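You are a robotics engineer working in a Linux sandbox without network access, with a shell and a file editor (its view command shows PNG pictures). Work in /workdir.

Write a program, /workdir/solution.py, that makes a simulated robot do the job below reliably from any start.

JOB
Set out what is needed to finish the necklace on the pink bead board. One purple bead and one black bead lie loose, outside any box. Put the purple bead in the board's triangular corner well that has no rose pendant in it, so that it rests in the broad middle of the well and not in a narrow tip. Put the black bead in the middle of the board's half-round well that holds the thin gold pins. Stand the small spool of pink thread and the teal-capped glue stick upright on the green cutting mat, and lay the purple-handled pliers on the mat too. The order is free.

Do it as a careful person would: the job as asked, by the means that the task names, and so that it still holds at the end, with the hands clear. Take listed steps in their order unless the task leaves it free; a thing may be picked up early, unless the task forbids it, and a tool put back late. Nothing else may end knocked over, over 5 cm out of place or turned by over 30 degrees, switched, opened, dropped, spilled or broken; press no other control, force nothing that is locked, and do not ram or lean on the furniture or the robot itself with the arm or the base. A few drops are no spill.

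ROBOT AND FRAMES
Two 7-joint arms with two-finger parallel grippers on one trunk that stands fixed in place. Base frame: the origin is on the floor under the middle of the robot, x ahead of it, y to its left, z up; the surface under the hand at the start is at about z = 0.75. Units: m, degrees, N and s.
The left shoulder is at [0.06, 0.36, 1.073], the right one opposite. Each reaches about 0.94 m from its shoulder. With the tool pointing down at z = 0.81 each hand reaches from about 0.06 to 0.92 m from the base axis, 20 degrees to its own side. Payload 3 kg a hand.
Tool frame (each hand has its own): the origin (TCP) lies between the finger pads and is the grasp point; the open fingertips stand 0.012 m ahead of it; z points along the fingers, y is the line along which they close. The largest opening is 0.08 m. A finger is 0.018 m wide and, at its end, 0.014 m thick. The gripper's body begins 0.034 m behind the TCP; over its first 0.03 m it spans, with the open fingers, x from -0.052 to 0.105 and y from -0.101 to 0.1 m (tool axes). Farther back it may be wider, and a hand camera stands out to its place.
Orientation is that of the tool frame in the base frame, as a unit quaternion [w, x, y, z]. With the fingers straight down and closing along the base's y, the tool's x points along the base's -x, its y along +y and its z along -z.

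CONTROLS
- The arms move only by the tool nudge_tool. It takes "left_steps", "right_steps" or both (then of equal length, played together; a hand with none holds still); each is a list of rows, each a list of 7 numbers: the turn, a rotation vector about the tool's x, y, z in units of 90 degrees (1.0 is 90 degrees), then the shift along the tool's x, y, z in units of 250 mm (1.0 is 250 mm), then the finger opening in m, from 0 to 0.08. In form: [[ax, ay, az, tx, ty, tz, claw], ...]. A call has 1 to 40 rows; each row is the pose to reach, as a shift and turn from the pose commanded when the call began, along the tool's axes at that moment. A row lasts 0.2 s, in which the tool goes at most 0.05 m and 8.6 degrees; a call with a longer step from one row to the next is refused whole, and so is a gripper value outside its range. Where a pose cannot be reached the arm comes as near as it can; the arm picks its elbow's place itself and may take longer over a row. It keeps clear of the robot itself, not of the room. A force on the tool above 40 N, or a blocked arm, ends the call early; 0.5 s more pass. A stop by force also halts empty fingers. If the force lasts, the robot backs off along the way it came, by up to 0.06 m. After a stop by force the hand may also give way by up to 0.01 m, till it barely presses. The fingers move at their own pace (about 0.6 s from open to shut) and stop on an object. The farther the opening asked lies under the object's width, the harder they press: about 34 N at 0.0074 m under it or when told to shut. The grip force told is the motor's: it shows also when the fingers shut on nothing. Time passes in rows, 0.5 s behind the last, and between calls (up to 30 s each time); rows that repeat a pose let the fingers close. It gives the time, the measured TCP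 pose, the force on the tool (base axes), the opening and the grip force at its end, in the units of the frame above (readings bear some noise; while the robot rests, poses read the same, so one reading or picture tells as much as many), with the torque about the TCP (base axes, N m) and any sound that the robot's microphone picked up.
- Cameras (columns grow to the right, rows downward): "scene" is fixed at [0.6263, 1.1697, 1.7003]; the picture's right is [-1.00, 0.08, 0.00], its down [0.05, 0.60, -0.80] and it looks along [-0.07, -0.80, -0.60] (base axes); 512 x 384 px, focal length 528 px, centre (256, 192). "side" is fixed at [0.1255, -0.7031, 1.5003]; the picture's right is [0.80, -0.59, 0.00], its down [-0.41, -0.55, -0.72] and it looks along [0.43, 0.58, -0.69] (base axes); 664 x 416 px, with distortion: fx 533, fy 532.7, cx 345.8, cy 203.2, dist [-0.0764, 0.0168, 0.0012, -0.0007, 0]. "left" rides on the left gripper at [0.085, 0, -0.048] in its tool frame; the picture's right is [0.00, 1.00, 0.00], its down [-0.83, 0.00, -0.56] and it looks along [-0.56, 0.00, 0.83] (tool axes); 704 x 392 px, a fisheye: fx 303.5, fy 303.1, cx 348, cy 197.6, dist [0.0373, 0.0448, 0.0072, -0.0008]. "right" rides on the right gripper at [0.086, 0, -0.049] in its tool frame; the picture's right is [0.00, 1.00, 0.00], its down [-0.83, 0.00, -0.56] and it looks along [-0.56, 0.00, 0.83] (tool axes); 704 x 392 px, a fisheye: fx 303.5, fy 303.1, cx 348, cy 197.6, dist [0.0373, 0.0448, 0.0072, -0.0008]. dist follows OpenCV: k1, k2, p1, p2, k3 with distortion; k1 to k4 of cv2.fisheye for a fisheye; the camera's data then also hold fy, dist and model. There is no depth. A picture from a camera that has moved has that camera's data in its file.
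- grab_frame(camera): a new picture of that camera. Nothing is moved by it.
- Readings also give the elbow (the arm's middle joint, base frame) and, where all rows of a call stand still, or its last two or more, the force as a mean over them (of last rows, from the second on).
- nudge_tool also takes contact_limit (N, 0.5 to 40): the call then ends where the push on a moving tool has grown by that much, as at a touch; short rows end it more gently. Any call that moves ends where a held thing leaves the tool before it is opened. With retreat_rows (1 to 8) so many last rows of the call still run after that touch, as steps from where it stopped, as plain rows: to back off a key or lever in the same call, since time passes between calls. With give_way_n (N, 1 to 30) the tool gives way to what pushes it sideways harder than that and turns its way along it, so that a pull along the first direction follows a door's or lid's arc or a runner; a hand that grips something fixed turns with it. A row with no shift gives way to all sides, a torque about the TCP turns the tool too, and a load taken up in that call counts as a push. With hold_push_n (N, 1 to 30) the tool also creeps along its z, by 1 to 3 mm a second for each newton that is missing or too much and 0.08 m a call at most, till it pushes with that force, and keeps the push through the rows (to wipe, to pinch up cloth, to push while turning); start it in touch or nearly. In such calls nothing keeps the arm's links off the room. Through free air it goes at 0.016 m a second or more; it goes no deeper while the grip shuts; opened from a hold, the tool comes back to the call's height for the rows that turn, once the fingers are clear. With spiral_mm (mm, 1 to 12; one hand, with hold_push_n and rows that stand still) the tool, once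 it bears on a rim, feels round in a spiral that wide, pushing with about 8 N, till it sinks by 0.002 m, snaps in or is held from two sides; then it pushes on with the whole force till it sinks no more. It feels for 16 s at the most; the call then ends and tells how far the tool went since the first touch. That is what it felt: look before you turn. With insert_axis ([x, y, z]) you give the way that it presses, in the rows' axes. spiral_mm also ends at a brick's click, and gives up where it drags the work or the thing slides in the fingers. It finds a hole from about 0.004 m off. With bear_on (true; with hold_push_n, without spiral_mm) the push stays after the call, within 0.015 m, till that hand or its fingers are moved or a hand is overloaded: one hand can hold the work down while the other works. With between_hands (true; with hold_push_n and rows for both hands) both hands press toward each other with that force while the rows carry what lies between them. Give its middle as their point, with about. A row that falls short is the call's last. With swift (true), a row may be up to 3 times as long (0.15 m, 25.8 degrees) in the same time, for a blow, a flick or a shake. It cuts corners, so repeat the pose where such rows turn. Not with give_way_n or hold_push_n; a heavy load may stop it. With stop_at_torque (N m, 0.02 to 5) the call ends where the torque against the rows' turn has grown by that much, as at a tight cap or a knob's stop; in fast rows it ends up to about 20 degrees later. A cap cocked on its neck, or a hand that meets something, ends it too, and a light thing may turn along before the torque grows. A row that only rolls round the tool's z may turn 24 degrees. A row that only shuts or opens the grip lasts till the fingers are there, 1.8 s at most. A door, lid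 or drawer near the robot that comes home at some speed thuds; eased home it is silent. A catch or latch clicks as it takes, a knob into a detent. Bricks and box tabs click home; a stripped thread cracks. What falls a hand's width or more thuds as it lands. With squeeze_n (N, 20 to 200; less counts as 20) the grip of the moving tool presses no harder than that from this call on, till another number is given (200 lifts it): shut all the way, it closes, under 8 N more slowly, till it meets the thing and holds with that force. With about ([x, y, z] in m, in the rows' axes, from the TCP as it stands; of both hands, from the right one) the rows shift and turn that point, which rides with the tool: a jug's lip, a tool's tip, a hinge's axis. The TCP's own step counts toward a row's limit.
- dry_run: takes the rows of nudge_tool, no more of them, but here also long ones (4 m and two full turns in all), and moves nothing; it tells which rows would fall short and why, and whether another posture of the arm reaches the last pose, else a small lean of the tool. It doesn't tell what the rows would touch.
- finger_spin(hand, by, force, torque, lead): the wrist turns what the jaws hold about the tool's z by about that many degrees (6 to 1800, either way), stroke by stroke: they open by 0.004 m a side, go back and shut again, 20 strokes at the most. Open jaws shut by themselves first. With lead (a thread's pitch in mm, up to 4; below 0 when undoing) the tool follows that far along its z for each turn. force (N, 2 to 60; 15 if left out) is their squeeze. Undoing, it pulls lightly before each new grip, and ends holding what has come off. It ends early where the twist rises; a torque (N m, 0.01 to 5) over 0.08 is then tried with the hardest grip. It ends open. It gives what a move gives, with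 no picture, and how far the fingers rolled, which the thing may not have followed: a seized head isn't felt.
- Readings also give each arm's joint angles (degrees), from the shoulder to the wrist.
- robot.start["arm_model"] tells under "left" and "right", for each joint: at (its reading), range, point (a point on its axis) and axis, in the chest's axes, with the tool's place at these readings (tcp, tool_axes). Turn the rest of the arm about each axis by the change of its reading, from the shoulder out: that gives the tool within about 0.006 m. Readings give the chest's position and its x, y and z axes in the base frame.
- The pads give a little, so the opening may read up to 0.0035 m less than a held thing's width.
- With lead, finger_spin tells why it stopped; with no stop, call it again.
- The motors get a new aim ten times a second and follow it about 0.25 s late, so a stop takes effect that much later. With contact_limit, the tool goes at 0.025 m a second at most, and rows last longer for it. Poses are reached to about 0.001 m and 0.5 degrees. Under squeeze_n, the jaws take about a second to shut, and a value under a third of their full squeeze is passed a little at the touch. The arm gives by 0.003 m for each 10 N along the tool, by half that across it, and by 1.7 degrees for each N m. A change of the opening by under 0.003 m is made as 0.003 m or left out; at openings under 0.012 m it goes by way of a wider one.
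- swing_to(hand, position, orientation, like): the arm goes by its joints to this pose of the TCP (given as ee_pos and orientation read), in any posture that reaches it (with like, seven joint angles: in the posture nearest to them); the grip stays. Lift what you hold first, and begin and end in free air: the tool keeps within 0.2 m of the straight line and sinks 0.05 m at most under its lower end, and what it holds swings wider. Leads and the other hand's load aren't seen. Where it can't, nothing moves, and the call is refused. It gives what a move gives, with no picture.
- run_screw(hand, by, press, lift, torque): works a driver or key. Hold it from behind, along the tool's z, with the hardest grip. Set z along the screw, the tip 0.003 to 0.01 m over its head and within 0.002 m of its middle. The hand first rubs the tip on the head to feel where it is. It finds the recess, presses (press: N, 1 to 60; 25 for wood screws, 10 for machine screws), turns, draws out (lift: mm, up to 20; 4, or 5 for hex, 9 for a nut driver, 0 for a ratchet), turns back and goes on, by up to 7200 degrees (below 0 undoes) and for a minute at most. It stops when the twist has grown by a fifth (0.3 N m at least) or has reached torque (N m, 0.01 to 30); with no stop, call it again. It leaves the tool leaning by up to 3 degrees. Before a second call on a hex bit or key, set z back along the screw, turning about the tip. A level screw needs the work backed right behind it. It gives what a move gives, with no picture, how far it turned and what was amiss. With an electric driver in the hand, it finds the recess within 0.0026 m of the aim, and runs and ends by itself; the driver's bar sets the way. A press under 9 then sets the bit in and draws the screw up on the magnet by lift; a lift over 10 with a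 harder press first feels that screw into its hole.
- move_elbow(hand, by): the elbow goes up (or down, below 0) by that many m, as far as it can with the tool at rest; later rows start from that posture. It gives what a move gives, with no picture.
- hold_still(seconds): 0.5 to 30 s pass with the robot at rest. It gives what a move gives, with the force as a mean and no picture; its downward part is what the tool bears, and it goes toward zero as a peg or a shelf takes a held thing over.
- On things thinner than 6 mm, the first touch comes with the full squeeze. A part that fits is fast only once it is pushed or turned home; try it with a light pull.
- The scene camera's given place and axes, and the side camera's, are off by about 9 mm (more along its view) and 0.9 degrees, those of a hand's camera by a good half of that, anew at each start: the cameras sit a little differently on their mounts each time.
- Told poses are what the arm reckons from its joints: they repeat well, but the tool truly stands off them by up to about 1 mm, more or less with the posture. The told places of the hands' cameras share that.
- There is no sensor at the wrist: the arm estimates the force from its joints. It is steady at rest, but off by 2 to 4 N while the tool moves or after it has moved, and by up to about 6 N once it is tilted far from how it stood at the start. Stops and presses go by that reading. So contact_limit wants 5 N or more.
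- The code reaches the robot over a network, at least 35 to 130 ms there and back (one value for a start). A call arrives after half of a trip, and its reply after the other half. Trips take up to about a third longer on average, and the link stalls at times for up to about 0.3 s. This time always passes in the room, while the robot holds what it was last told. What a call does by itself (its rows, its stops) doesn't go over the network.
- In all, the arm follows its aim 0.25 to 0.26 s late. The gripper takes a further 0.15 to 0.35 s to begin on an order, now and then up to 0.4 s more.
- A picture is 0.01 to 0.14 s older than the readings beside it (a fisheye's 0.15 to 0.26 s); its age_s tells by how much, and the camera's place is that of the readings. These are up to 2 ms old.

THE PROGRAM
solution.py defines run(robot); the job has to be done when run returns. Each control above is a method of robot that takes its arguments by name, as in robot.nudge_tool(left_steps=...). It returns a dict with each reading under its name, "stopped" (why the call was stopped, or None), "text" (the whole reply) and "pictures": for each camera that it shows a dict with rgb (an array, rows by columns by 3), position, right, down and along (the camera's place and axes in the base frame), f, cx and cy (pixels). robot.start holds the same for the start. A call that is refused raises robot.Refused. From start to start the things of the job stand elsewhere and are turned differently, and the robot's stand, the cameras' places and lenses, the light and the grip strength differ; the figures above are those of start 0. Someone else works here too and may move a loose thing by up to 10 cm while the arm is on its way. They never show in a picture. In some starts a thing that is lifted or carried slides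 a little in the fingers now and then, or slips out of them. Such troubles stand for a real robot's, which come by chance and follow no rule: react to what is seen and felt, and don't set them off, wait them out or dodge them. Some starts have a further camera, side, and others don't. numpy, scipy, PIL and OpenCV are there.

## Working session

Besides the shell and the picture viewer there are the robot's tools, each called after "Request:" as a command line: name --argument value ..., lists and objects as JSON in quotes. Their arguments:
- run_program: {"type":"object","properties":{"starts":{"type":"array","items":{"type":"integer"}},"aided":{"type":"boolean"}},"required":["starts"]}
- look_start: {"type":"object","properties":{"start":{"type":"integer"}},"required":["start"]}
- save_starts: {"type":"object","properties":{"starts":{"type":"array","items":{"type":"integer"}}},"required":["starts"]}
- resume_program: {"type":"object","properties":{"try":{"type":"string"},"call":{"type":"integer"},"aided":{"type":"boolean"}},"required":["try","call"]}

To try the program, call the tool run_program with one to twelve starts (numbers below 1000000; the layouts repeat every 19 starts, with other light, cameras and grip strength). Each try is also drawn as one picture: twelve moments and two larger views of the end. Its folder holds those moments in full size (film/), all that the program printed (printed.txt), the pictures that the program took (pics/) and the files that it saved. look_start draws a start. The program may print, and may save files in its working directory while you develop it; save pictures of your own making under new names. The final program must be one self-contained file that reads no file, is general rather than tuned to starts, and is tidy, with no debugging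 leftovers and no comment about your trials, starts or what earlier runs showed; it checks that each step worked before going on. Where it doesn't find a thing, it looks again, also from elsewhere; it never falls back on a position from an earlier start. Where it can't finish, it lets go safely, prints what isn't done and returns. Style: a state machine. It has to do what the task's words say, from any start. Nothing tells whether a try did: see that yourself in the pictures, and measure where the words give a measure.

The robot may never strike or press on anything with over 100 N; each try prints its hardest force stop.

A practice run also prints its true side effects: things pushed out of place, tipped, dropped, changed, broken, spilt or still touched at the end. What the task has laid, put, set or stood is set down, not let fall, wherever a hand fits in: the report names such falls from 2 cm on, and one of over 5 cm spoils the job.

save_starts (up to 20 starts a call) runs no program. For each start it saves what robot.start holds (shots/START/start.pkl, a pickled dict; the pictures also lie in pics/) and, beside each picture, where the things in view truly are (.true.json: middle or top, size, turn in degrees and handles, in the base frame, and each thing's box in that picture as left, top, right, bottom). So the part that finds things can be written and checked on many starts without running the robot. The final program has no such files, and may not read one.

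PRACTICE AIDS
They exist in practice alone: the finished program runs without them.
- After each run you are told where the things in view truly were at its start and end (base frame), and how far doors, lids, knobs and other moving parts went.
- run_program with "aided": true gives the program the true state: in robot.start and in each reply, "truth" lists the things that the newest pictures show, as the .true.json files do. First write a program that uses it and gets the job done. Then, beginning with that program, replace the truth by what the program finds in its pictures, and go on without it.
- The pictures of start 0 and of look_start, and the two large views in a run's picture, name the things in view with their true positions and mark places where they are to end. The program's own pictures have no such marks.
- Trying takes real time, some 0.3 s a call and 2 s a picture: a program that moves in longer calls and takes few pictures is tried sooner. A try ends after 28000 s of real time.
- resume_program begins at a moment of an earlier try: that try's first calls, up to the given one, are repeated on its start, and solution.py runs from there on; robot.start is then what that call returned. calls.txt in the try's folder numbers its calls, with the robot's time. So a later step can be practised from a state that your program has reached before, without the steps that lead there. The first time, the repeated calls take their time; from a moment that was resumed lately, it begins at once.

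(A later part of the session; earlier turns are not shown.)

```bash
cd /workdir; mkdir -p dev view; cat > dev/summ.py <<'E'
import json,glob,pickle,sys
import numpy as np
starts=[int(a) for a in sys.argv[1:]] or range(19)
for s in starts:
    th={}
    for f in glob.glob(f'shots/{s}/pics/*.true.json'):
        for t in json.load(open(f))['things']: th[t['name']]=t
    d=pickle.load(open(f'shots/{s}/start.pkl','rb'))
    print('==',s,d['left_ee_pos'],d['right_ee_pos'],d['chest position'],list(d['pictures']))
    for n in sorted(th):
        t=th[n]
        if 'lid' in n: continue
        print('   %-28s'%n,t.get('centre',t.get('top')),t.get('size'),t.get('yaw'),t.get('tilt'),t.get('foot_top_z'),t.get('handles',''))
E
python3 dev/summ.py
```

```text
== 0 [0.5437, 0.2787, 1.0327] [0.6165, -0.2437, 0.9773] [-0.0001, 0.0001, 1.073] ['scene', 'right', 'left', 'side']
   10 mm pink pearl bead        [0.792, -0.188, 0.759] [0.01, 0.01, 0.01] -43.0 88 [0.752, 0.767] 
   8 mm purple pearl bead       [0.353, -0.181, 0.754] [0.008, 0.008, 0.008] -4.0 0 [0.75, 0.758] 
   bead board corner well       [0.644, -0.042, 0.755] [0.022, 0.022] -90.0 None None 
   bead board pin well          [0.713, 0.042, 0.755] [0.06, 0.03] -90.0 None None 
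   bead organiser box           [0.81, -0.218, 0.764] [0.1, 0.175, 0.022] -89.0 0 [0.753, 0.775] 
   beading line spool           [0.721, 0.266, 0.773] [0.049, 0.049, 0.04] -90.0 0 [0.753, 0.793] 
   cutting mat                  [0.768, 0.05, 0.751] [0.62, 0.45, 0.003] -90.0 0 [0.75, 0.753] 
   glue stick                   [0.46, 0.25, 0.79] [0.025, 0.024, 0.081] -90.0 0 [0.75, 0.831] 
   glue stick cap               [0.46, 0.25, 0.831] [0.025, 0.025, 0.033] -90.0 0 [0.814, 0.847] 
   pliers                       [0.37, -0.068, 0.758] [0.173, 0.04, 0.016] 119.0 1 [0.748, 0.767] [[0.383, -0.106, 0.757]]
   rose pendant                 [0.63, 0.115, 0.769] [0.044, 0.047, 0.007] -90.0 0 [0.766, 0.773] 
   ruler                        [0.7, -0.48, 0.751] [0.312, 0.034, 0.003] 2.0 0 [0.75, 0.753] 
   thread spool                 [0.296, 0.18, 0.771] [0.028, 0.028, 0.043] 97.0 0 [0.75, 0.793] 
== 1 [0.4686, 0.2258, 0.9932] [0.5084, -0.122, 1.0339] [0.0001, -0.0001, 1.073] ['scene', 'right', 'left', 'side']
   8 mm black pearl bead        [0.4, -0.039, 0.754] [0.008, 0.008, 0.008] -33.0 0 [0.75, 0.758] 
   8 mm purple pearl bead       [0.47, 0.159, 0.754] [0.008, 0.008, 0.008] -85.0 0 [0.75, 0.758] 
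   bead board corner well       [0.694, 0.008, 0.755] [0.022, 0.022] -90.0 None None 
   bead board pin well          [0.763, 0.092, 0.755] [0.06, 0.03] -90.0 None None 
   bead design board            [0.816, 0.093, 0.759] [0.239, 0.322, 0.013] -90.0 0 [0.753, 0.766] 
   beading line spool           [0.771, 0.316, 0.773] [0.049, 0.049, 0.04] -90.0 0 [0.753, 0.793] 
   cutting mat                  [0.818, 0.1, 0.751] [0.62, 0.45, 0.003] -90.0 0 [0.75, 0.753] 
   glue stick                   [0.51, 0.3, 0.79] [0.025, 0.024, 0.081] -90.0 0 [0.75, 0.831] 
   glue stick cap               [0.51, 0.3, 0.831] [0.025, 0.025, 0.033] -90.0 0 [0.814, 0.847] 
   pliers                       [0.383, -0.237, 0.758] [0.173, 0.04, 0.016] 124.0 1 [0.748, 0.767] [[0.399, -0.275, 0.757]]
   rose pendant                 [0.68, 0.165, 0.769] [0.044, 0.047, 0.007] -90.0 0 [0.766, 0.773] 
   thread spool                 [0.448, 0.066, 0.771] [0.028, 0.028, 0.043] 145.0 0 [0.75, 0.793] 
== 2 [0.5091, 0.2668, 1.0024] [0.5738, -0.2167, 1.0699] [-0.0001, -0.0001, 1.073] ['scene', 'right', 'left', 'side']
   8 mm black pearl bead        [0.449, -0.071, 0.754] [0.008, 0.008, 0.008] -33.0 0 [0.75, 0.758] 
   8 mm purple pearl bead       [0.374, -0.001, 0.754] [0.008, 0.008, 0.008] -60.0 0 [0.75, 0.758] 
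   bead board corner well       [0.644, -0.042, 0.755] [0.022, 0.022] -90.0 None None 
   bead board pin well          [0.713, 0.042, 0.755] [0.06, 0.03] -90.0 None None 
   beading line spool           [0.721, 0.266, 0.773] [0.049, 0.049, 0.04] -90.0 0 [0.753, 0.793] 
   cutting mat                  [0.768, 0.05, 0.751] [0.62, 0.45, 0.003] -90.0 0 [0.75, 0.753] 
   glue stick                   [0.46, 0.25, 0.79] [0.025, 0.024, 0.081] -90.0 0 [0.75, 0.831] 
   glue stick cap               [0.46, 0.25, 0.831] [0.025, 0.025, 0.033] -90.0 0 [0.814, 0.847] 
   pliers                       [0.39, -0.309, 0.758] [0.173, 0.04, 0.016] -76.0 1 [0.748, 0.767] [[0.387, -0.268, 0.757]]
   rose pendant                 [0.63, 0.115, 0.769] [0.044, 0.047, 0.007] -90.0 0 [0.766, 0.773] 
   thread spool                 [0.418, -0.006, 0.771] [0.028, 0.028, 0.043] -89.0 0 [0.75, 0.793] 
== 3 [0.5292, 0.1306, 1.0802] [0.5287, -0.3285, 1.0432] [0.0003, 0.0001, 1.0732] ['scene', 'right', 'left', 'side']
   8 mm purple pearl bead       [0.525, -0.151, 0.754] [0.008, 0.008, 0.008] -108.0 0 [0.75, 0.758] 
   bead board corner well       [0.694, -0.042, 0.755] [0.022, 0.022] -90.0 None None 
   bead board pin well          [0.763, 0.043, 0.755] [0.06, 0.03] -90.0 None None 
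   bead design board            [0.816, 0.043, 0.759] [0.239, 0.322, 0.013] -90.0 0 [0.753, 0.766] 
   beading line spool           [0.771, 0.266, 0.773] [0.049, 0.049, 0.04] -90.0 0 [0.753, 0.793] 
   cutting mat                  [0.818, 0.05, 0.751] [0.62, 0.45, 0.003] -90.0 0 [0.75, 0.753] 
   glue stick                   [0.51, 0.25, 0.79] [0.025, 0.024, 0.081] -90.0 0 [0.75, 0.831] 
   glue stick cap               [0.51, 0.25, 0.831] [0.025, 0.025, 0.033] -90.0 0 [0.814, 0.847] 
   pliers                       [0.713, -0.355, 0.758] [0.173, 0.04, 0.016] 80.0 1 [0.748, 0.767] [[0.698, -0.394, 0.757]]
   rose pendant                 [0.68, 0.116, 0.769] [0.044, 0.047, 0.007] -90.0 0 [0.766, 0.773] 
   ruler                        [0.75, -0.48, 0.751] [0.312, 0.034, 0.003] 2.0 0 [0.75, 0.753] 
   teaspoon                     [0.69, -0.55, 0.757] [0.14, 0.029, 0.014] -5.0 0 [0.75, 0.764] [[0.671, -0.548, 0.757]]
   thread spool                 [0.567, 0.057, 0.771] [0.028, 0.028, 0.043] 4.0 0 [0.75, 0.793] 
== 4 [0.4647, 0.2492, 1.0218] [0.517, -0.2597, 1.0126] [0.0001, 0.0001, 1.0729] ['scene', 'right', 'left', 'side']
   8 mm black pearl bead        [0.49, -0.035, 0.754] [0.008, 0.008, 0.008] 99.0 0 [0.75, 0.758] 
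   8 mm purple pearl bead       [0.444, -0.183, 0.754] [0.008, 0.008, 0.008] -89.0 0 [0.75, 0.758] 
   bead board corner well       [0.744, 0.008, 0.755] [0.022, 0.022] -90.0 None None 
   bead board pin well          [0.813, 0.093, 0.755] [0.06, 0.03] -90.0 None None 
   beading line spool           [0.821, 0.316, 0.773] [0.049, 0.049, 0.04] -90.0 0 [0.753, 0.793] 
   cutting mat                  [0.868, 0.1, 0.751] [0.62, 0.45, 0.003] -90.0 0 [0.75, 0.753] 
   glue stick                   [0.56, 0.3, 0.79] [0.025, 0.024, 0.081] -90.0 0 [0.75, 0.831] 
   glue stick cap               [0.56, 0.3, 0.831] [0.025, 0.025, 0.033] -90.0 0 [0.814, 0.847] 
   pliers                       [0.664, -0.288, 0.758] [0.173, 0.04, 0.016] -157.0 1 [0.748, 0.767] [[0.704, -0.279, 0.757]]
   rose pendant                 [0.73, 0.166, 0.769] [0.044, 0.047, 0.007] -90.0 0 [0.766, 0.773] 
   ruler                        [0.8, -0.43, 0.751] [0.312, 0.034, 0.003] 2.0 0 [0.75, 0.753] 
   teaspoon                     [0.74, -0.5, 0.757] [0.14, 0.029, 0.014] -5.0 0 [0.75, 0.764] [[0.721, -0.498, 0.757]]
   thread spool                 [0.624, 0.081, 0.771] [0.028, 0.028, 0.043] 102.0 0 [0.75, 0.793] 
== 5 [0.6403, 0.26, 1.0585] [0.4912, -0.2255, 1.0372] [0.0002, 0.0001, 1.0732] ['scene', 'right', 'left', 'side']
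   8 mm purple pearl bead       [0.336, -0.068, 0.754] [0.008, 0.008, 0.008] -112.0 0 [0.75, 0.758] 
   bead board corner well       [0.644, 0.008, 0.755] [0.022, 0.022] -90.0 None None 
   bead board pin well          [0.713, 0.092, 0.755] [0.06, 0.03] -90.0 None None 
   beading line spool           [0.721, 0.316, 0.773] [0.049, 0.049, 0.04] -90.0 0 [0.753, 0.793] 
   cutting mat                  [0.768, 0.1, 0.751] [0.62, 0.45, 0.003] -90.0 0 [0.75, 0.753] 
   glue stick                   [0.46, 0.3, 0.79] [0.025, 0.024, 0.081] -90.0 0 [0.75, 0.831] 
   glue stick cap               [0.46, 0.3, 0.831] [0.025, 0.025, 0.033] -90.0 0 [0.814, 0.847] 
   pliers                       [0.34, -0.262, 0.758] [0.173, 0.04, 0.016] 30.0 1 [0.748, 0.767] [[0.301, -0.276, 0.757]]
   rose pendant                 [0.63, 0.165, 0.769] [0.044, 0.047, 0.007] -90.0 0 [0.766, 0.773] 
   thread spool                 [0.364, 0.156, 0.771] [0.028, 0.028, 0.043] 66.0 0 [0.75, 0.793] 
== 6 [0.5796, 0.2483, 1.0669] [0.638, -0.256, 1.0381] [0.0002, 0.0001, 1.0731] ['scene', 'right', 'left', 'side']
   8 mm black pearl bead        [0.492, -0.053, 0.754] [0.008, 0.008, 0.008] 51.0 0 [0.75, 0.758] 
   8 mm purple pearl bead       [0.58, -0.052, 0.754] [0.008, 0.008, 0.008] 45.0 0 [0.75, 0.758] 
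   bead board corner well       [0.694, -0.092, 0.755] [0.022, 0.022] -90.0 None None 
   bead board pin well          [0.763, -0.008, 0.755] [0.06, 0.03] -90.0 None None 
   bead organiser box           [0.86, -0.268, 0.764] [0.1, 0.175, 0.022] -89.0 0 [0.753, 0.775] 
   beading line spool           [0.771, 0.216, 0.773] [0.049, 0.049, 0.04] -90.0 0 [0.753, 0.793] 
   cutting mat                  [0.818, 0.0, 0.751] [0.62, 0.45, 0.003] -90.0 0 [0.75, 0.753] 
   glue stick                   [0.51, 0.2, 0.79] [0.025, 0.024, 0.081] -90.0 0 [0.75, 0.831] 
   glue stick cap               [0.51, 0.2, 0.831] [0.025, 0.025, 0.033] -90.0 0 [0.814, 0.847] 
   pliers                       [0.37, -0.193, 0.758] [0.173, 0.04, 0.016] 53.0 1 [0.748, 0.767] [[0.339, -0.22, 0.757]]
   rose pendant                 [0.68, 0.065, 0.769] [0.044, 0.047, 0.007] -90.0 0 [0.766, 0.773] 
   thread spool                 [0.413, 0.075, 0.771] [0.028, 0.028, 0.043] 76.0 0 [0.75, 0.793] 
== 7 [0.5163, 0.2732, 1.0494] [0.4901, -0.1707, 1.0227] [0.0001, 0.0002, 1.0729] ['scene', 'right', 'left', 'side']
   8 mm black pearl bead        [0.55, -0.357, 0.754] [0.008, 0.008, 0.008] 124.0 0 [0.75, 0.758] 
   8 mm purple pearl bead       [0.483, 0.148, 0.754] [0.008, 0.008, 0.008] 73.0 0 [0.75, 0.758] 
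   bead board corner well       [0.644, -0.042, 0.755] [0.022, 0.022] -90.0 None None 
   bead board pin well          [0.713, 0.043, 0.755] [0.06, 0.03] -90.0 None None 
   beading line spool           [0.721, 0.266, 0.773] [0.049, 0.049, 0.04] -90.0 0 [0.753, 0.793] 
   cutting mat                  [0.768, 0.05, 0.751] [0.62, 0.45, 0.003] -90.0 0 [0.75, 0.753] 
   glue stick                   [0.46, 0.25, 0.79] [0.025, 0.024, 0.081] -90.0 0 [0.75, 0.831] 
   glue stick cap               [0.46, 0.25, 0.831] [0.025, 0.025, 0.033] -90.0 0 [0.814, 0.847] 
   pliers                       [0.327, -0.142, 0.758] [0.173, 0.04, 0.016] -84.0 1 [0.748, 0.767] [[0.33, -0.101, 0.757]]
   rose pendant                 [0.63, 0.116, 0.769] [0.044, 0.047, 0.007] -90.0 0 [0.766, 0.773] 
   thread spool                 [0.366, 0.019, 0.771] [0.028, 0.028, 0.043] 59.0 0 [0.75, 0.793] 
== 8 [0.5931, 0.3156, 1.0326] [0.5178, -0.1391, 1.0207] [-0.0001, -0.0001, 1.073] ['scene', 'right', 'left', 'side']
   8 mm black pearl bead        [0.675, -0.245, 0.754] [0.008, 0.008, 0.008] 77.0 0 [0.75, 0.758] 
   8 mm purple pearl bead       [0.52, -0.138, 0.754] [0.008, 0.008, 0.008] -116.0 0 [0.75, 0.758] 
   bead board corner well       [0.694, 0.008, 0.755] [0.022, 0.022] -90.0 None None 
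   bead board pin well          [0.763, 0.092, 0.755] [0.06, 0.03] -90.0 None None 
   beading line spool           [0.771, 0.316, 0.773] [0.049, 0.049, 0.04] -90.0 0 [0.753, 0.793] 
   cutting mat                  [0.818, 0.1, 0.751] [0.62, 0.45, 0.003] -90.0 0 [0.75, 0.753] 
   glue stick                   [0.51, 0.3, 0.79] [0.025, 0.024, 0.081] -90.0 0 [0.75, 0.831] 
   glue stick cap               [0.51, 0.3, 0.831] [0.025, 0.025, 0.033] -90.0 0 [0.814, 0.847] 
   pliers                       [0.381, -0.1, 0.758] [0.173, 0.04, 0.016] 81.0 1 [0.748, 0.767] [[0.367, -0.139, 0.757]]
   rose pendant                 [0.68, 0.165, 0.769] [0.044, 0.047, 0.007] -90.0 0 [0.766, 0.773] 
   thread spool                 [0.569, 0.15, 0.771] [0.028, 0.028, 0.043] 163.0 0 [0.75, 0.793] 
== 9 [0.5731, 0.307, 0.9908] [0.4828, -0.1986, 1.0372] [-0.0001, 0.0001, 1.0731] ['scene', 'right', 'left', 'side']
   8 mm black pearl bead        [0.437, -0.11, 0.754] [0.008, 0.008, 0.008] 150.0 0 [0.75, 0.758] 
   8 mm purple pearl bead       [0.612, -0.112, 0.754] [0.008, 0.008, 0.008] -40.0 0 [0.75, 0.758] 
   bangle stand                 [0.899, 0.368, 0.808] [0.207, 0.104, 0.116] -90.0 0 [0.75, 0.866] 
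   bead board corner well       [0.744, -0.042, 0.755] [0.022, 0.022] -90.0 None None 
   bead board pin well          [0.813, 0.042, 0.755] [0.06, 0.03] -90.0 None None 
   beading line spool           [0.821, 0.266, 0.773] [0.049, 0.049, 0.04] -90.0 0 [0.753, 0.793] 
   cutting mat                  [0.868, 0.05, 0.751] [0.62, 0.45, 0.003] -90.0 0 [0.75, 0.753] 
   glue stick                   [0.56, 0.25, 0.79] [0.025, 0.024, 0.081] -90.0 0 [0.75, 0.831] 
   glue stick cap               [0.56, 0.25, 0.831] [0.025, 0.025, 0.033] -90.0 0 [0.814, 0.847] 
   pliers                       [0.692, -0.374, 0.758] [0.173, 0.04, 0.016] 165.0 1 [0.748, 0.767] [[0.729, -0.392, 0.757]]
   rose pendant                 [0.73, 0.115, 0.769] [0.044, 0.047, 0.007] -90.0 0 [0.766, 0.773] 
   thread spool                 [0.514, 0.206, 0.771] [0.028, 0.028, 0.043] 91.0 0 [0.75, 0.793] 
== 10 [0.5393, 0.2671, 0.9884] [0.6113, -0.3238, 1.0499] [0.0, -0.0, 1.0729] ['scene', 'right', 'left', 'side']
   8 mm black pearl bead        [0.57, -0.214, 0.754] [0.008, 0.008, 0.008] -94.0 0 [0.75, 0.758] 
   8 mm purple pearl bead       [0.559, -0.048, 0.754] [0.008, 0.008, 0.008] -8.0 0 [0.75, 0.758] 
   bead board corner well       [0.694, 0.008, 0.755] [0.022, 0.022] -90.0 None None 
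   bead board pin well          [0.763, 0.093, 0.755] [0.06, 0.03] -90.0 None None 
   beading line spool           [0.771, 0.316, 0.773] [0.049, 0.049, 0.04] -90.0 0 [0.753, 0.793] 
   cutting mat                  [0.818, 0.1, 0.751] [0.62, 0.45, 0.003] -90.0 0 [0.75, 0.753] 
   glue stick                   [0.51, 0.3, 0.79] [0.025, 0.024, 0.081] -90.0 0 [0.75, 0.831] 
   glue stick cap               [0.51, 0.3, 0.831] [0.025, 0.025, 0.033] -90.0 0 [0.814, 0.847] 
   pliers                       [0.371, -0.419, 0.758] [0.173, 0.04, 0.016] 55.0 1 [0.748, 0.767] [[0.342, -0.447, 0.757]]
   rose pendant                 [0.68, 0.166, 0.769] [0.044, 0.047, 0.007] -90.0 0 [0.766, 0.773] 
   ruler                        [0.75, -0.43, 0.751] [0.312, 0.034, 0.003] 2.0 0 [0.75, 0.753] 
   teaspoon                     [0.69, -0.5, 0.757] [0.14, 0.029, 0.014] -5.0 0 [0.75, 0.764] [[0.671, -0.498, 0.757]]
   thread spool                 [0.423, 0.161, 0.771] [0.028, 0.028, 0.043] -43.0 0 [0.75, 0.793] 
== 11 [0.4787, 0.2452, 1.0483] [0.5986, -0.2274, 1.0256] [0.0001, 0.0, 1.0731] ['scene', 'right', 'left', 'side']
   8 mm black pearl bead        [0.558, -0.003, 0.754] [0.008, 0.008, 0.008] 125.0 0 [0.75, 0.758] 
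   8 mm purple pearl bead       [0.423, 0.126, 0.754] [0.008, 0.008, 0.008] 123.0 0 [0.75, 0.758] 
   bead board corner well       [0.694, -0.042, 0.755] [0.022, 0.022] -90.0 None None 
   bead board pin well          [0.763, 0.043, 0.755] [0.06, 0.03] -90.0 None None 
   bead design board            [0.816, 0.043, 0.759] [0.239, 0.322, 0.013] -90.0 0 [0.753, 0.766] 
   bead organiser box           [0.86, -0.218, 0.764] [0.1, 0.175, 0.022] -89.0 0 [0.753, 0.775] 
   beading line spool           [0.771, 0.266, 0.773] [0.049, 0.049, 0.04] -90.0 0 [0.753, 0.793] 
   cutting mat                  [0.818, 0.05, 0.751] [0.62, 0.45, 0.003] -90.0 0 [0.75, 0.753] 
   glue stick                   [0.51, 0.25, 0.79] [0.025, 0.024, 0.081] -90.0 0 [0.75, 0.831] 
   glue stick cap               [0.51, 0.25, 0.831] [0.025, 0.025, 0.033] -90.0 0 [0.814, 0.847] 
   pliers                       [0.526, -0.386, 0.758] [0.173, 0.04, 0.016] 23.0 1 [0.748, 0.767] [[0.486, -0.395, 0.757]]
   rose pendant                 [0.68, 0.116, 0.769] [0.044, 0.047, 0.007] -90.0 0 [0.766, 0.773] 
   ruler                        [0.75, -0.48, 0.751] [0.312, 0.034, 0.003] 2.0 0 [0.75, 0.753] 
   thread spool                 [0.388, 0.039, 0.771] [0.028, 0.028, 0.043] 110.0 0 [0.75, 0.793] 
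   tray of white pearls         [0.843, 0.025, 0.761] [0.07, 0.06, 0.01] -99.0 0 [0.755, 0.766] 
== 12 [0.5995, 0.2543, 1.0085] [0.6294, -0.2831, 1.0372] [0.0001, -0.0001, 1.0732] ['scene', 'right', 'left', 'side']
   8 mm black pearl bead        [0.409, -0.153, 0.754] [0.008, 0.008, 0.008] -157.0 0 [0.75, 0.758] 
   8 mm purple pearl bead       [0.391, 0.072, 0.754] [0.008, 0.008, 0.008] 29.0 0 [0.75, 0.758] 
   bead board corner well       [0.694, -0.042, 0.755] [0.022, 0.022] -90.0 None None 
   bead board pin well          [0.763, 0.042, 0.755] [0.06, 0.03] -90.0 None None 
   beading line spool           [0.771, 0.266, 0.773] [0.049, 0.049, 0.04] -90.0 0 [0.753, 0.793] 
   cutting mat                  [0.818, 0.05, 0.751] [0.62, 0.45, 0.003] -90.0 0 [0.75, 0.753] 
   glue stick                   [0.51, 0.25, 0.79] [0.025, 0.024, 0.081] -90.0 0 [0.75, 0.831] 
   glue stick cap               [0.51, 0.25, 0.831] [0.025, 0.025, 0.033] -90.0 0 [0.814, 0.847] 
   pliers                       [0.685, -0.396, 0.758] [0.173, 0.04, 0.016] -163.0 1 [0.748, 0.767] [[0.726, -0.392, 0.757]]
   rose pendant                 [0.68, 0.115, 0.769] [0.044, 0.047, 0.007] -90.0 0 [0.766, 0.773] 
   thread spool                 [0.493, 0.142, 0.771] [0.028, 0.028, 0.043] -153.0 0 [0.75, 0.793] 
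== 13 [0.4808, 0.0628, 0.9821] [0.5853, -0.33, 1.0534] [-0.0002, -0.0002, 1.073] ['scene', 'right', 'left', 'side']
   8 mm black pearl bead        [0.539, -0.363, 0.754] [0.008, 0.008, 0.008] 0.0 0 [0.75, 0.758] 
   8 mm purple pearl bead       [0.374, -0.058, 0.754] [0.008, 0.008, 0.008] -9.0 0 [0.75, 0.758] 
   bead board corner well       [0.644, -0.092, 0.755] [0.022, 0.022] -90.0 None None 
   bead board pin well          [0.713, -0.007, 0.755] [0.06, 0.03] -90.0 None None 
   bead design board            [0.766, -0.007, 0.759] [0.239, 0.322, 0.013] -90.0 0 [0.753, 0.766] 
   bead organiser box           [0.81, -0.268, 0.764] [0.1, 0.175, 0.022] -89.0 0 [0.753, 0.775] 
   beading line spool           [0.721, 0.216, 0.773] [0.049, 0.049, 0.04] -90.0 0 [0.753, 0.793] 
   cutting mat                  [0.768, 0.0, 0.751] [0.62, 0.45, 0.003] -90.0 0 [0.75, 0.753] 
   glue stick                   [0.46, 0.2, 0.79] [0.025, 0.024, 0.081] -90.0 0 [0.75, 0.831] 
   glue stick cap               [0.46, 0.2, 0.831] [0.025, 0.025, 0.033] -90.0 0 [0.814, 0.847] 
   pliers                       [0.341, -0.529, 0.758] [0.173, 0.04, 0.016] 35.0 1 [0.748, 0.767] [[0.304, -0.545, 0.757]]
   rose pendant                 [0.63, 0.066, 0.769] [0.044, 0.047, 0.007] -90.0 0 [0.766, 0.773] 
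   thread spool                 [0.416, -0.14, 0.771] [0.028, 0.028, 0.043] 79.0 0 [0.75, 0.793] 
== 14 [0.5898, 0.1997, 1.0025] [0.5436, -0.2641, 1.0227] [-0.0001, 0.0, 1.073] ['scene', 'right', 'left', 'side']
   8 mm black pearl bead        [0.456, -0.183, 0.754] [0.008, 0.008, 0.008] 88.0 0 [0.75, 0.758] 
   8 mm purple pearl bead       [0.544, -0.285, 0.754] [0.008, 0.008, 0.008] 105.0 0 [0.75, 0.758] 
   bead board corner well       [0.744, -0.092, 0.755] [0.022, 0.022] -90.0 None None 
   bead board pin well          [0.813, -0.008, 0.755] [0.06, 0.03] -90.0 None None 
   beading line spool           [0.821, 0.216, 0.773] [0.049, 0.049, 0.04] -90.0 0 [0.753, 0.793] 
   cutting mat                  [0.868, 0.0, 0.751] [0.62, 0.45, 0.003] -90.0 0 [0.75, 0.753] 
   glue stick                   [0.56, 0.2, 0.79] [0.025, 0.024, 0.081] -90.0 0 [0.75, 0.831] 
   glue stick cap               [0.56, 0.2, 0.831] [0.025, 0.025, 0.033] -90.0 0 [0.814, 0.847] 
   pliers                       [0.425, -0.342, 0.758] [0.173, 0.04, 0.016] -89.0 1 [0.748, 0.767] [[0.432, -0.302, 0.757]]
   rose pendant                 [0.73, 0.065, 0.769] [0.044, 0.047, 0.007] -90.0 0 [0.766, 0.773] 
   thread spool                 [0.52, -0.025, 0.771] [0.028, 0.028, 0.043] 7.0 0 [0.75, 0.793] 
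== 15 [0.5439, 0.213, 1.0376] [0.6502, -0.2361, 1.045] [0.0, 0.0001, 1.073] ['scene', 'right', 'left', 'side']
   8 mm black pearl bead        [0.441, -0.058, 0.754] [0.008, 0.008, 0.008] 77.0 0 [0.75, 0.758] 
   8 mm purple pearl bead       [0.455, -0.158, 0.754] [0.008, 0.008, 0.008] -34.0 0 [0.75, 0.758] 
   bead board corner well       [0.744, 0.008, 0.755] [0.022, 0.022] -90.0 None None 
   bead board pin well          [0.813, 0.092, 0.755] [0.06, 0.03] -90.0 None None 
   bead organiser box           [0.91, -0.168, 0.764] [0.1, 0.175, 0.022] -89.0 0 [0.753, 0.775] 
   beading line spool           [0.821, 0.316, 0.773] [0.049, 0.049, 0.04] -90.0 0 [0.753, 0.793] 
   cutting mat                  [0.868, 0.1, 0.751] [0.62, 0.45, 0.003] -90.0 0 [0.75, 0.753] 
   glue stick                   [0.56, 0.3, 0.79] [0.025, 0.024, 0.081] -90.0 0 [0.75, 0.831] 
   glue stick cap               [0.56, 0.3, 0.831] [0.025, 0.025, 0.033] -90.0 0 [0.814, 0.847] 
   pliers                       [0.546, -0.305, 0.758] [0.173, 0.04, 0.016] -53.0 1 [0.748, 0.767] [[0.528, -0.269, 0.757]]
   rose pendant                 [0.73, 0.165, 0.769] [0.044, 0.047, 0.007] -90.0 0 [0.766, 0.773] 
   ruler                        [0.8, -0.43, 0.751] [0.312, 0.034, 0.003] 2.0 0 [0.75, 0.753] 
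   teaspoon                     [0.74, -0.5, 0.757] [0.14, 0.029, 0.014] -5.0 0 [0.75, 0.764] [[0.721, -0.499, 0.757]]
   thread spool                 [0.508, 0.103, 0.771] [0.028, 0.028, 0.043] -32.0 0 [0.75, 0.793] 
== 16 [0.5751, 0.2721, 0.9954] [0.5572, -0.272, 1.0178] [0.0, -0.0001, 1.0728] ['scene', 'right', 'left', 'side']
   8 mm black pearl bead        [0.384, -0.259, 0.754] [0.008, 0.008, 0.008] 43.0 0 [0.75, 0.758] 
   8 mm purple pearl bead       [0.404, -0.059, 0.754] [0.008, 0.008, 0.008] -150.0 0 [0.75, 0.758] 
   bead board corner well       [0.694, 0.008, 0.755] [0.022, 0.022] -90.0 None None 
   bead board pin well          [0.763, 0.092, 0.755] [0.06, 0.03] -90.0 None None 
   beading line spool           [0.771, 0.316, 0.773] [0.049, 0.049, 0.04] -90.0 0 [0.753, 0.793] 
   cutting mat                  [0.818, 0.1, 0.751] [0.62, 0.45, 0.003] -90.0 0 [0.75, 0.753] 
   glue stick                   [0.51, 0.3, 0.79] [0.025, 0.024, 0.081] -90.0 0 [0.75, 0.831] 
   glue stick cap               [0.51, 0.3, 0.831] [0.025, 0.025, 0.033] -90.0 0 [0.814, 0.847] 
   pliers                       [0.584, -0.28, 0.758] [0.173, 0.04, 0.016] -147.0 1 [0.748, 0.767] [[0.622, -0.265, 0.757]]
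   rose pendant                 [0.68, 0.165, 0.769] [0.044, 0.047, 0.007] -90.0 0 [0.766, 0.773] 
   thread spool                 [0.432, 0.012, 0.771] [0.028, 0.028, 0.043] -165.0 0 [0.75, 0.793] 
== 17 [0.5571, 0.167, 1.0102] [0.4542, -0.2804, 0.9798] [-0.0001, -0.0001, 1.0729] ['scene', 'right', 'left', 'side']
   8 mm black pearl bead        [0.4, -0.242, 0.754] [0.008, 0.008, 0.008] -142.0 0 [0.75, 0.758] 
   8 mm purple pearl bead       [0.449, -0.13, 0.754] [0.008, 0.008, 0.008] -51.0 0 [0.75, 0.758] 
   bead board corner well       [0.694, -0.042, 0.755] [0.022, 0.022] -90.0 None None 
   bead board pin well          [0.763, 0.043, 0.755] [0.06, 0.03] -90.0 None None 
   bead design board            [0.816, 0.043, 0.759] [0.239, 0.322, 0.013] -90.0 0 [0.753, 0.766] 
   beading line spool           [0.771, 0.266, 0.773] [0.049, 0.049, 0.04] -90.0 0 [0.753, 0.793] 
   cutting mat                  [0.818, 0.05, 0.751] [0.62, 0.45, 0.003] -90.0 0 [0.75, 0.753] 
   glue stick                   [0.51, 0.25, 0.79] [0.025, 0.024, 0.081] -90.0 0 [0.75, 0.831] 
   glue stick cap               [0.51, 0.25, 0.831] [0.025, 0.025, 0.033] -90.0 0 [0.814, 0.847] 
   pliers                       [0.503, -0.464, 0.758] [0.173, 0.04, 0.016] -20.0 1 [0.748, 0.767] [[0.468, -0.443, 0.757]]
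   rose pendant                 [0.68, 0.116, 0.769] [0.044, 0.047, 0.007] -90.0 0 [0.766, 0.773] 
   thread spool                 [0.42, 0.096, 0.771] [0.028, 0.028, 0.043] 135.0 0 [0.75, 0.793] 
== 18 [0.5015, 0.2181, 1.0796] [0.5658, -0.2487, 1.025] [-0.0002, 0.0002, 1.0729] ['scene', 'right', 'left', 'side']
   8 mm purple pearl bead       [0.46, 0.114, 0.754] [0.008, 0.008, 0.008] -169.0 0 [0.75, 0.758] 
   bead board corner well       [0.644, 0.008, 0.755] [0.022, 0.022] -90.0 None None 
   bead board pin well          [0.713, 0.092, 0.755] [0.06, 0.03] -90.0 None None 
   bead organiser box           [0.81, -0.168, 0.764] [0.1, 0.175, 0.022] -89.0 0 [0.753, 0.775] 
   beading line spool           [0.721, 0.316, 0.773] [0.049, 0.049, 0.04] -90.0 0 [0.753, 0.793] 
   cutting mat                  [0.768, 0.1, 0.751] [0.62, 0.45, 0.003] -90.0 0 [0.75, 0.753] 
   glue stick                   [0.46, 0.3, 0.79] [0.025, 0.024, 0.081] -90.0 0 [0.75, 0.831] 
   glue stick cap               [0.46, 0.3, 0.831] [0.025, 0.025, 0.033] -90.0 0 [0.814, 0.847] 
   pliers                       [0.409, -0.351, 0.758] [0.173, 0.04, 0.016] 168.0 1 [0.748, 0.767] [[0.447, -0.367, 0.757]]
   rose pendant                 [0.63, 0.165, 0.769] [0.044, 0.047, 0.007] -90.0 0 [0.766, 0.773] 
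   ruler                        [0.7, -0.43, 0.751] [0.312, 0.034, 0.003] 2.0 0 [0.75, 0.753] 
   sorting dish                 [0.87, -0.34, 0.766] [0.116, 0.113, 0.031] -90.0 0 [0.75, 0.781] 
   teaspoon                     [0.64, -0.5, 0.757] [0.14, 0.029, 0.014] -5.0 0 [0.75, 0.764] [[0.621, -0.499, 0.757]]
   thread spool                 [0.427, 0.226, 0.771] [0.028, 0.028, 0.043] -21.0 0 [0.75, 0.793] 
```

```bash
cd /workdir; cat > dev/mont.py <<'E'
import pickle,sys,cv2,numpy as np
def load(s): return pickle.load(open(f'shots/{s}/start.pkl','rb'))
for s in range(19):
    d=load(s); P=d['pictures']
    can=np.zeros((392+416,1408,3),np.uint8)
    can[:392,:704]=P['right']['rgb']; can[:392,704:]=P['left']['rgb']
    sc=P['scene']['rgb']; can[392:392+sc.shape[0],:sc.shape[1]]=sc
    if 'side' in P:
        sd=P['side']['rgb']; can[392:392+sd.shape[0],704:704+sd.shape[1]]=sd[:416]
    cv2.imwrite(f'view/s{s}.png',can[:,:,::-1])
E
python3 dev/mont.py
```

```text
(no output)
```

View /workdir/view/s0.png

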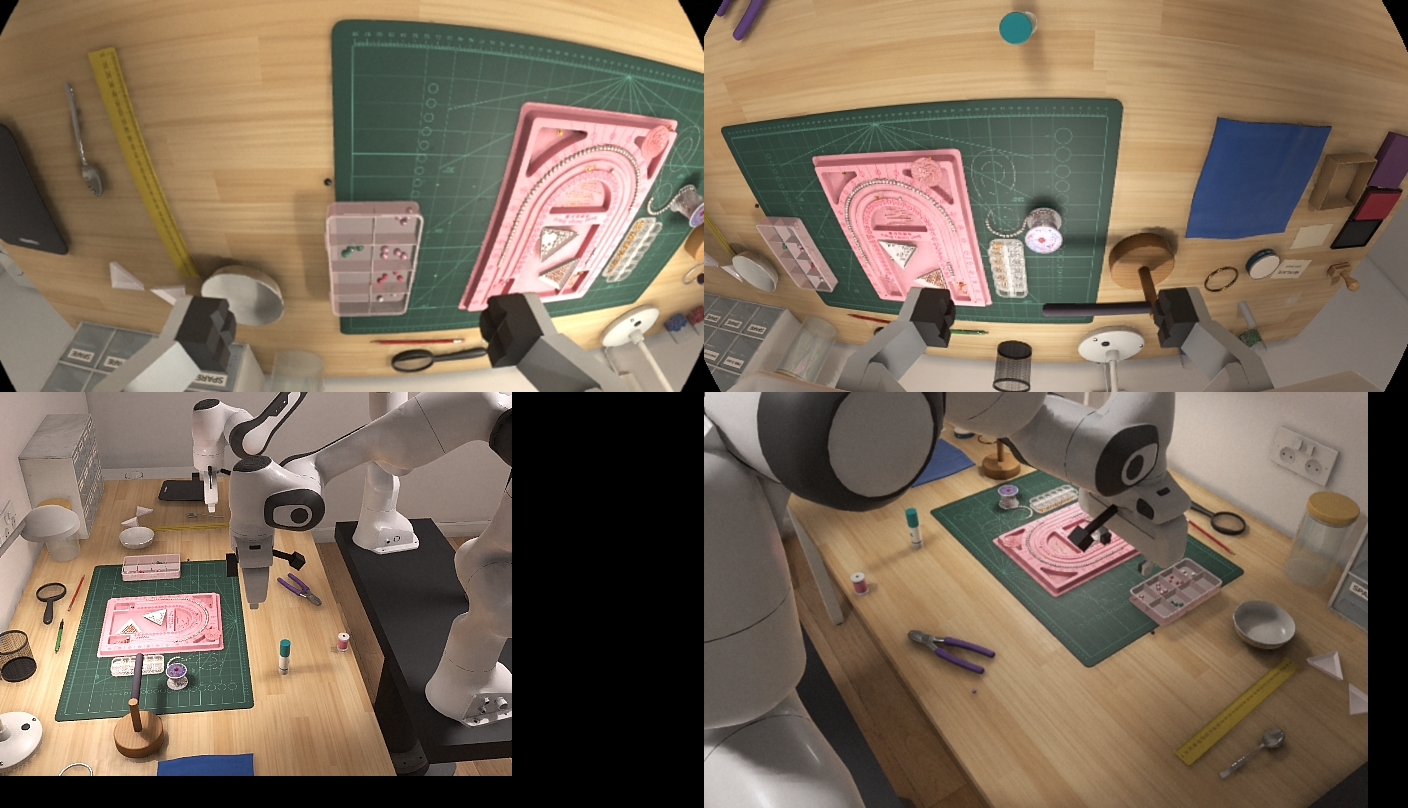

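View /workdir/view/s4.png

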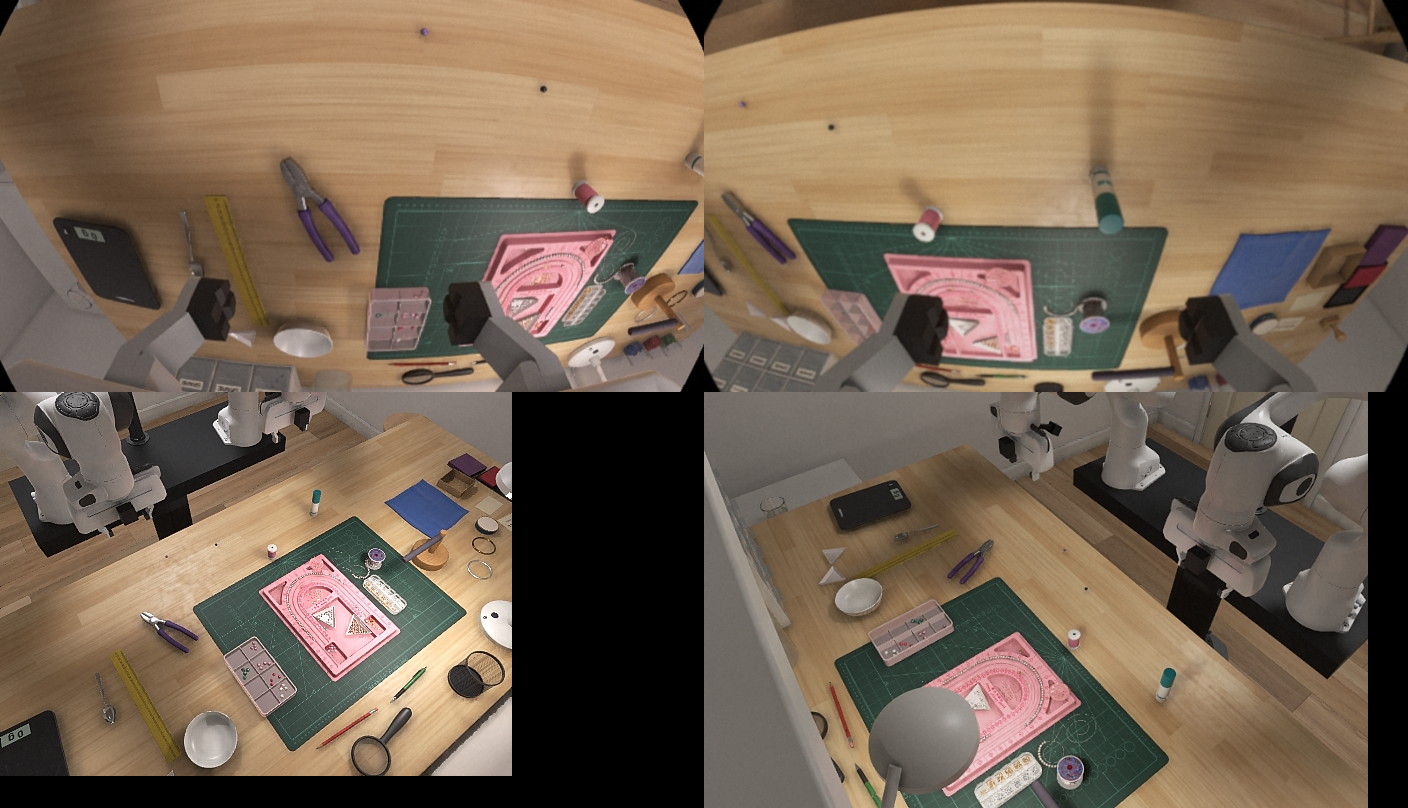

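View /workdir/view/s13.png

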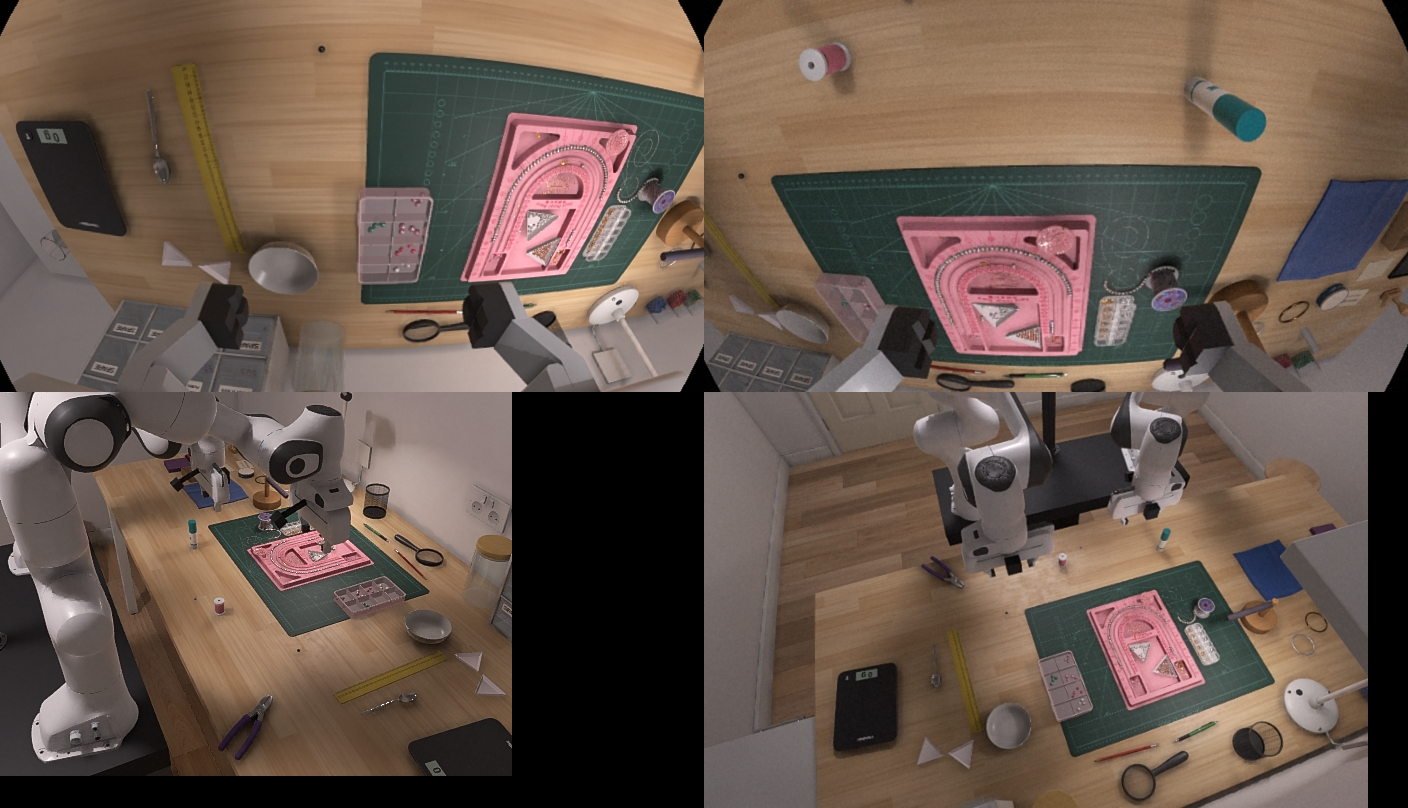

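```bash
cd /workdir; cat > dev/base0.py <<'E'
import numpy as np, cv2, pickle, time
from scipy.spatial.transform import Rotation as Rot
def qR(q): return Rot.from_quat([q[1],q[2],q[3],q[0]]).as_matrix()
def toolR(yaw=0,pitch=0):
    D=np.diag([-1.,1,-1])
    return Rot.from_euler('z',yaw,degrees=True).as_matrix()@Rot.from_euler('y',-pitch,degrees=True).as_matrix()@D
class B:
    def __init__(s,robot):
        s.r=robot; s.last=robot.start; s.n=0
        s.grip={'left':.08,'right':.08}
    def pose(s,h): return np.array(s.last[h+'_ee_pos']),qR(s.last[h+'_orientation'])
    def move(s,h,p,R,grip=None,step=.045,ang=8,**kw):
        p0,R0=s.pose(h)
        if grip is not None: s.grip[h]=grip
        d=R0.T@(np.array(p)-p0); rv=Rot.from_matrix(R0.T@R).as_rotvec(degrees=True)
        n=int(max(1,np.ceil(np.linalg.norm(d)/step),np.ceil(np.linalg.norm(rv)/ang)))
        rows=[[*(rv*k/n/90),*(d*k/n/.25),s.grip[h]] for k in range(1,n+1)]
        rows.append(rows[-1])
        t=time.time()
        s.last=s.r.nudge_tool(**{h+'_steps':[[float(x) for x in r] for r in rows]},**kw)
        p1,R1=s.pose(h)
        print('move',h,np.round(p,4),'err',np.round((p1-p)*1000,1),round(Rot.from_matrix(R1.T@R).magnitude()*57.3,2),s.last['stopped'],list(s.last.get('pictures',{})),'clock',s.last['clock'],'F',s.last[h+'_ft_force'],'w',s.last[h+'_grip_width'],s.last[h+'_gripper_force'],'rt',round(time.time()-t,2))
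        return s.last
    def snap(s,cam,name):
        t=time.time()
        r=s.r.grab_frame(camera=cam)
        print('snap',name,round(time.time()-t,2),r.get('clock'))
        pickle.dump({k:v for k,v in r.items()},open(name+'.pkl','wb'))
        cv2.imwrite(name+'.png',r['pictures'][cam]['rgb'][:,:,::-1])
        return r
E
cat dev/base0.py > solution.py; cat >> solution.py <<'E'
def run(robot):
    import os
    print(os.getcwd(),os.listdir('.'),[a for a in dir(robot) if not a.startswith('__')])
    b=B(robot)
    r=b.move('right',[.60,-.30,1.0],toolR())
    print(r['text']); print(r.keys())
    r=b.snap('right','a0'); print(r['text']); print(r.keys())
    r=robot.dry_run(right_steps=[[0,0,0,-1.0,1.4,0.9,.08]]); print(r)
    b.move('right',[.50,-.45,1.0],toolR())
    b.move('left',[.70,.04,.95],toolR(0,-15))
    b.snap('left','a1')
    b.move('left',[.70,.04,.86],toolR(0,0))
    b.snap('left','a2')
    b.move('left',[.644,-.042,.82],toolR(0,0),grip=.008)
    b.snap('left','a3')
    b.move('left',[.644,-.042,.82],toolR(-45,0),grip=.0)
    b.snap('left','a4')
    r=b.move('left',[.644,-.042,.95],toolR(0,0),grip=.08)
    r=robot.hold_still(seconds=.5); print(r['text'])
    print(r.get('truth'))
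E
```

```text
(no output)
```

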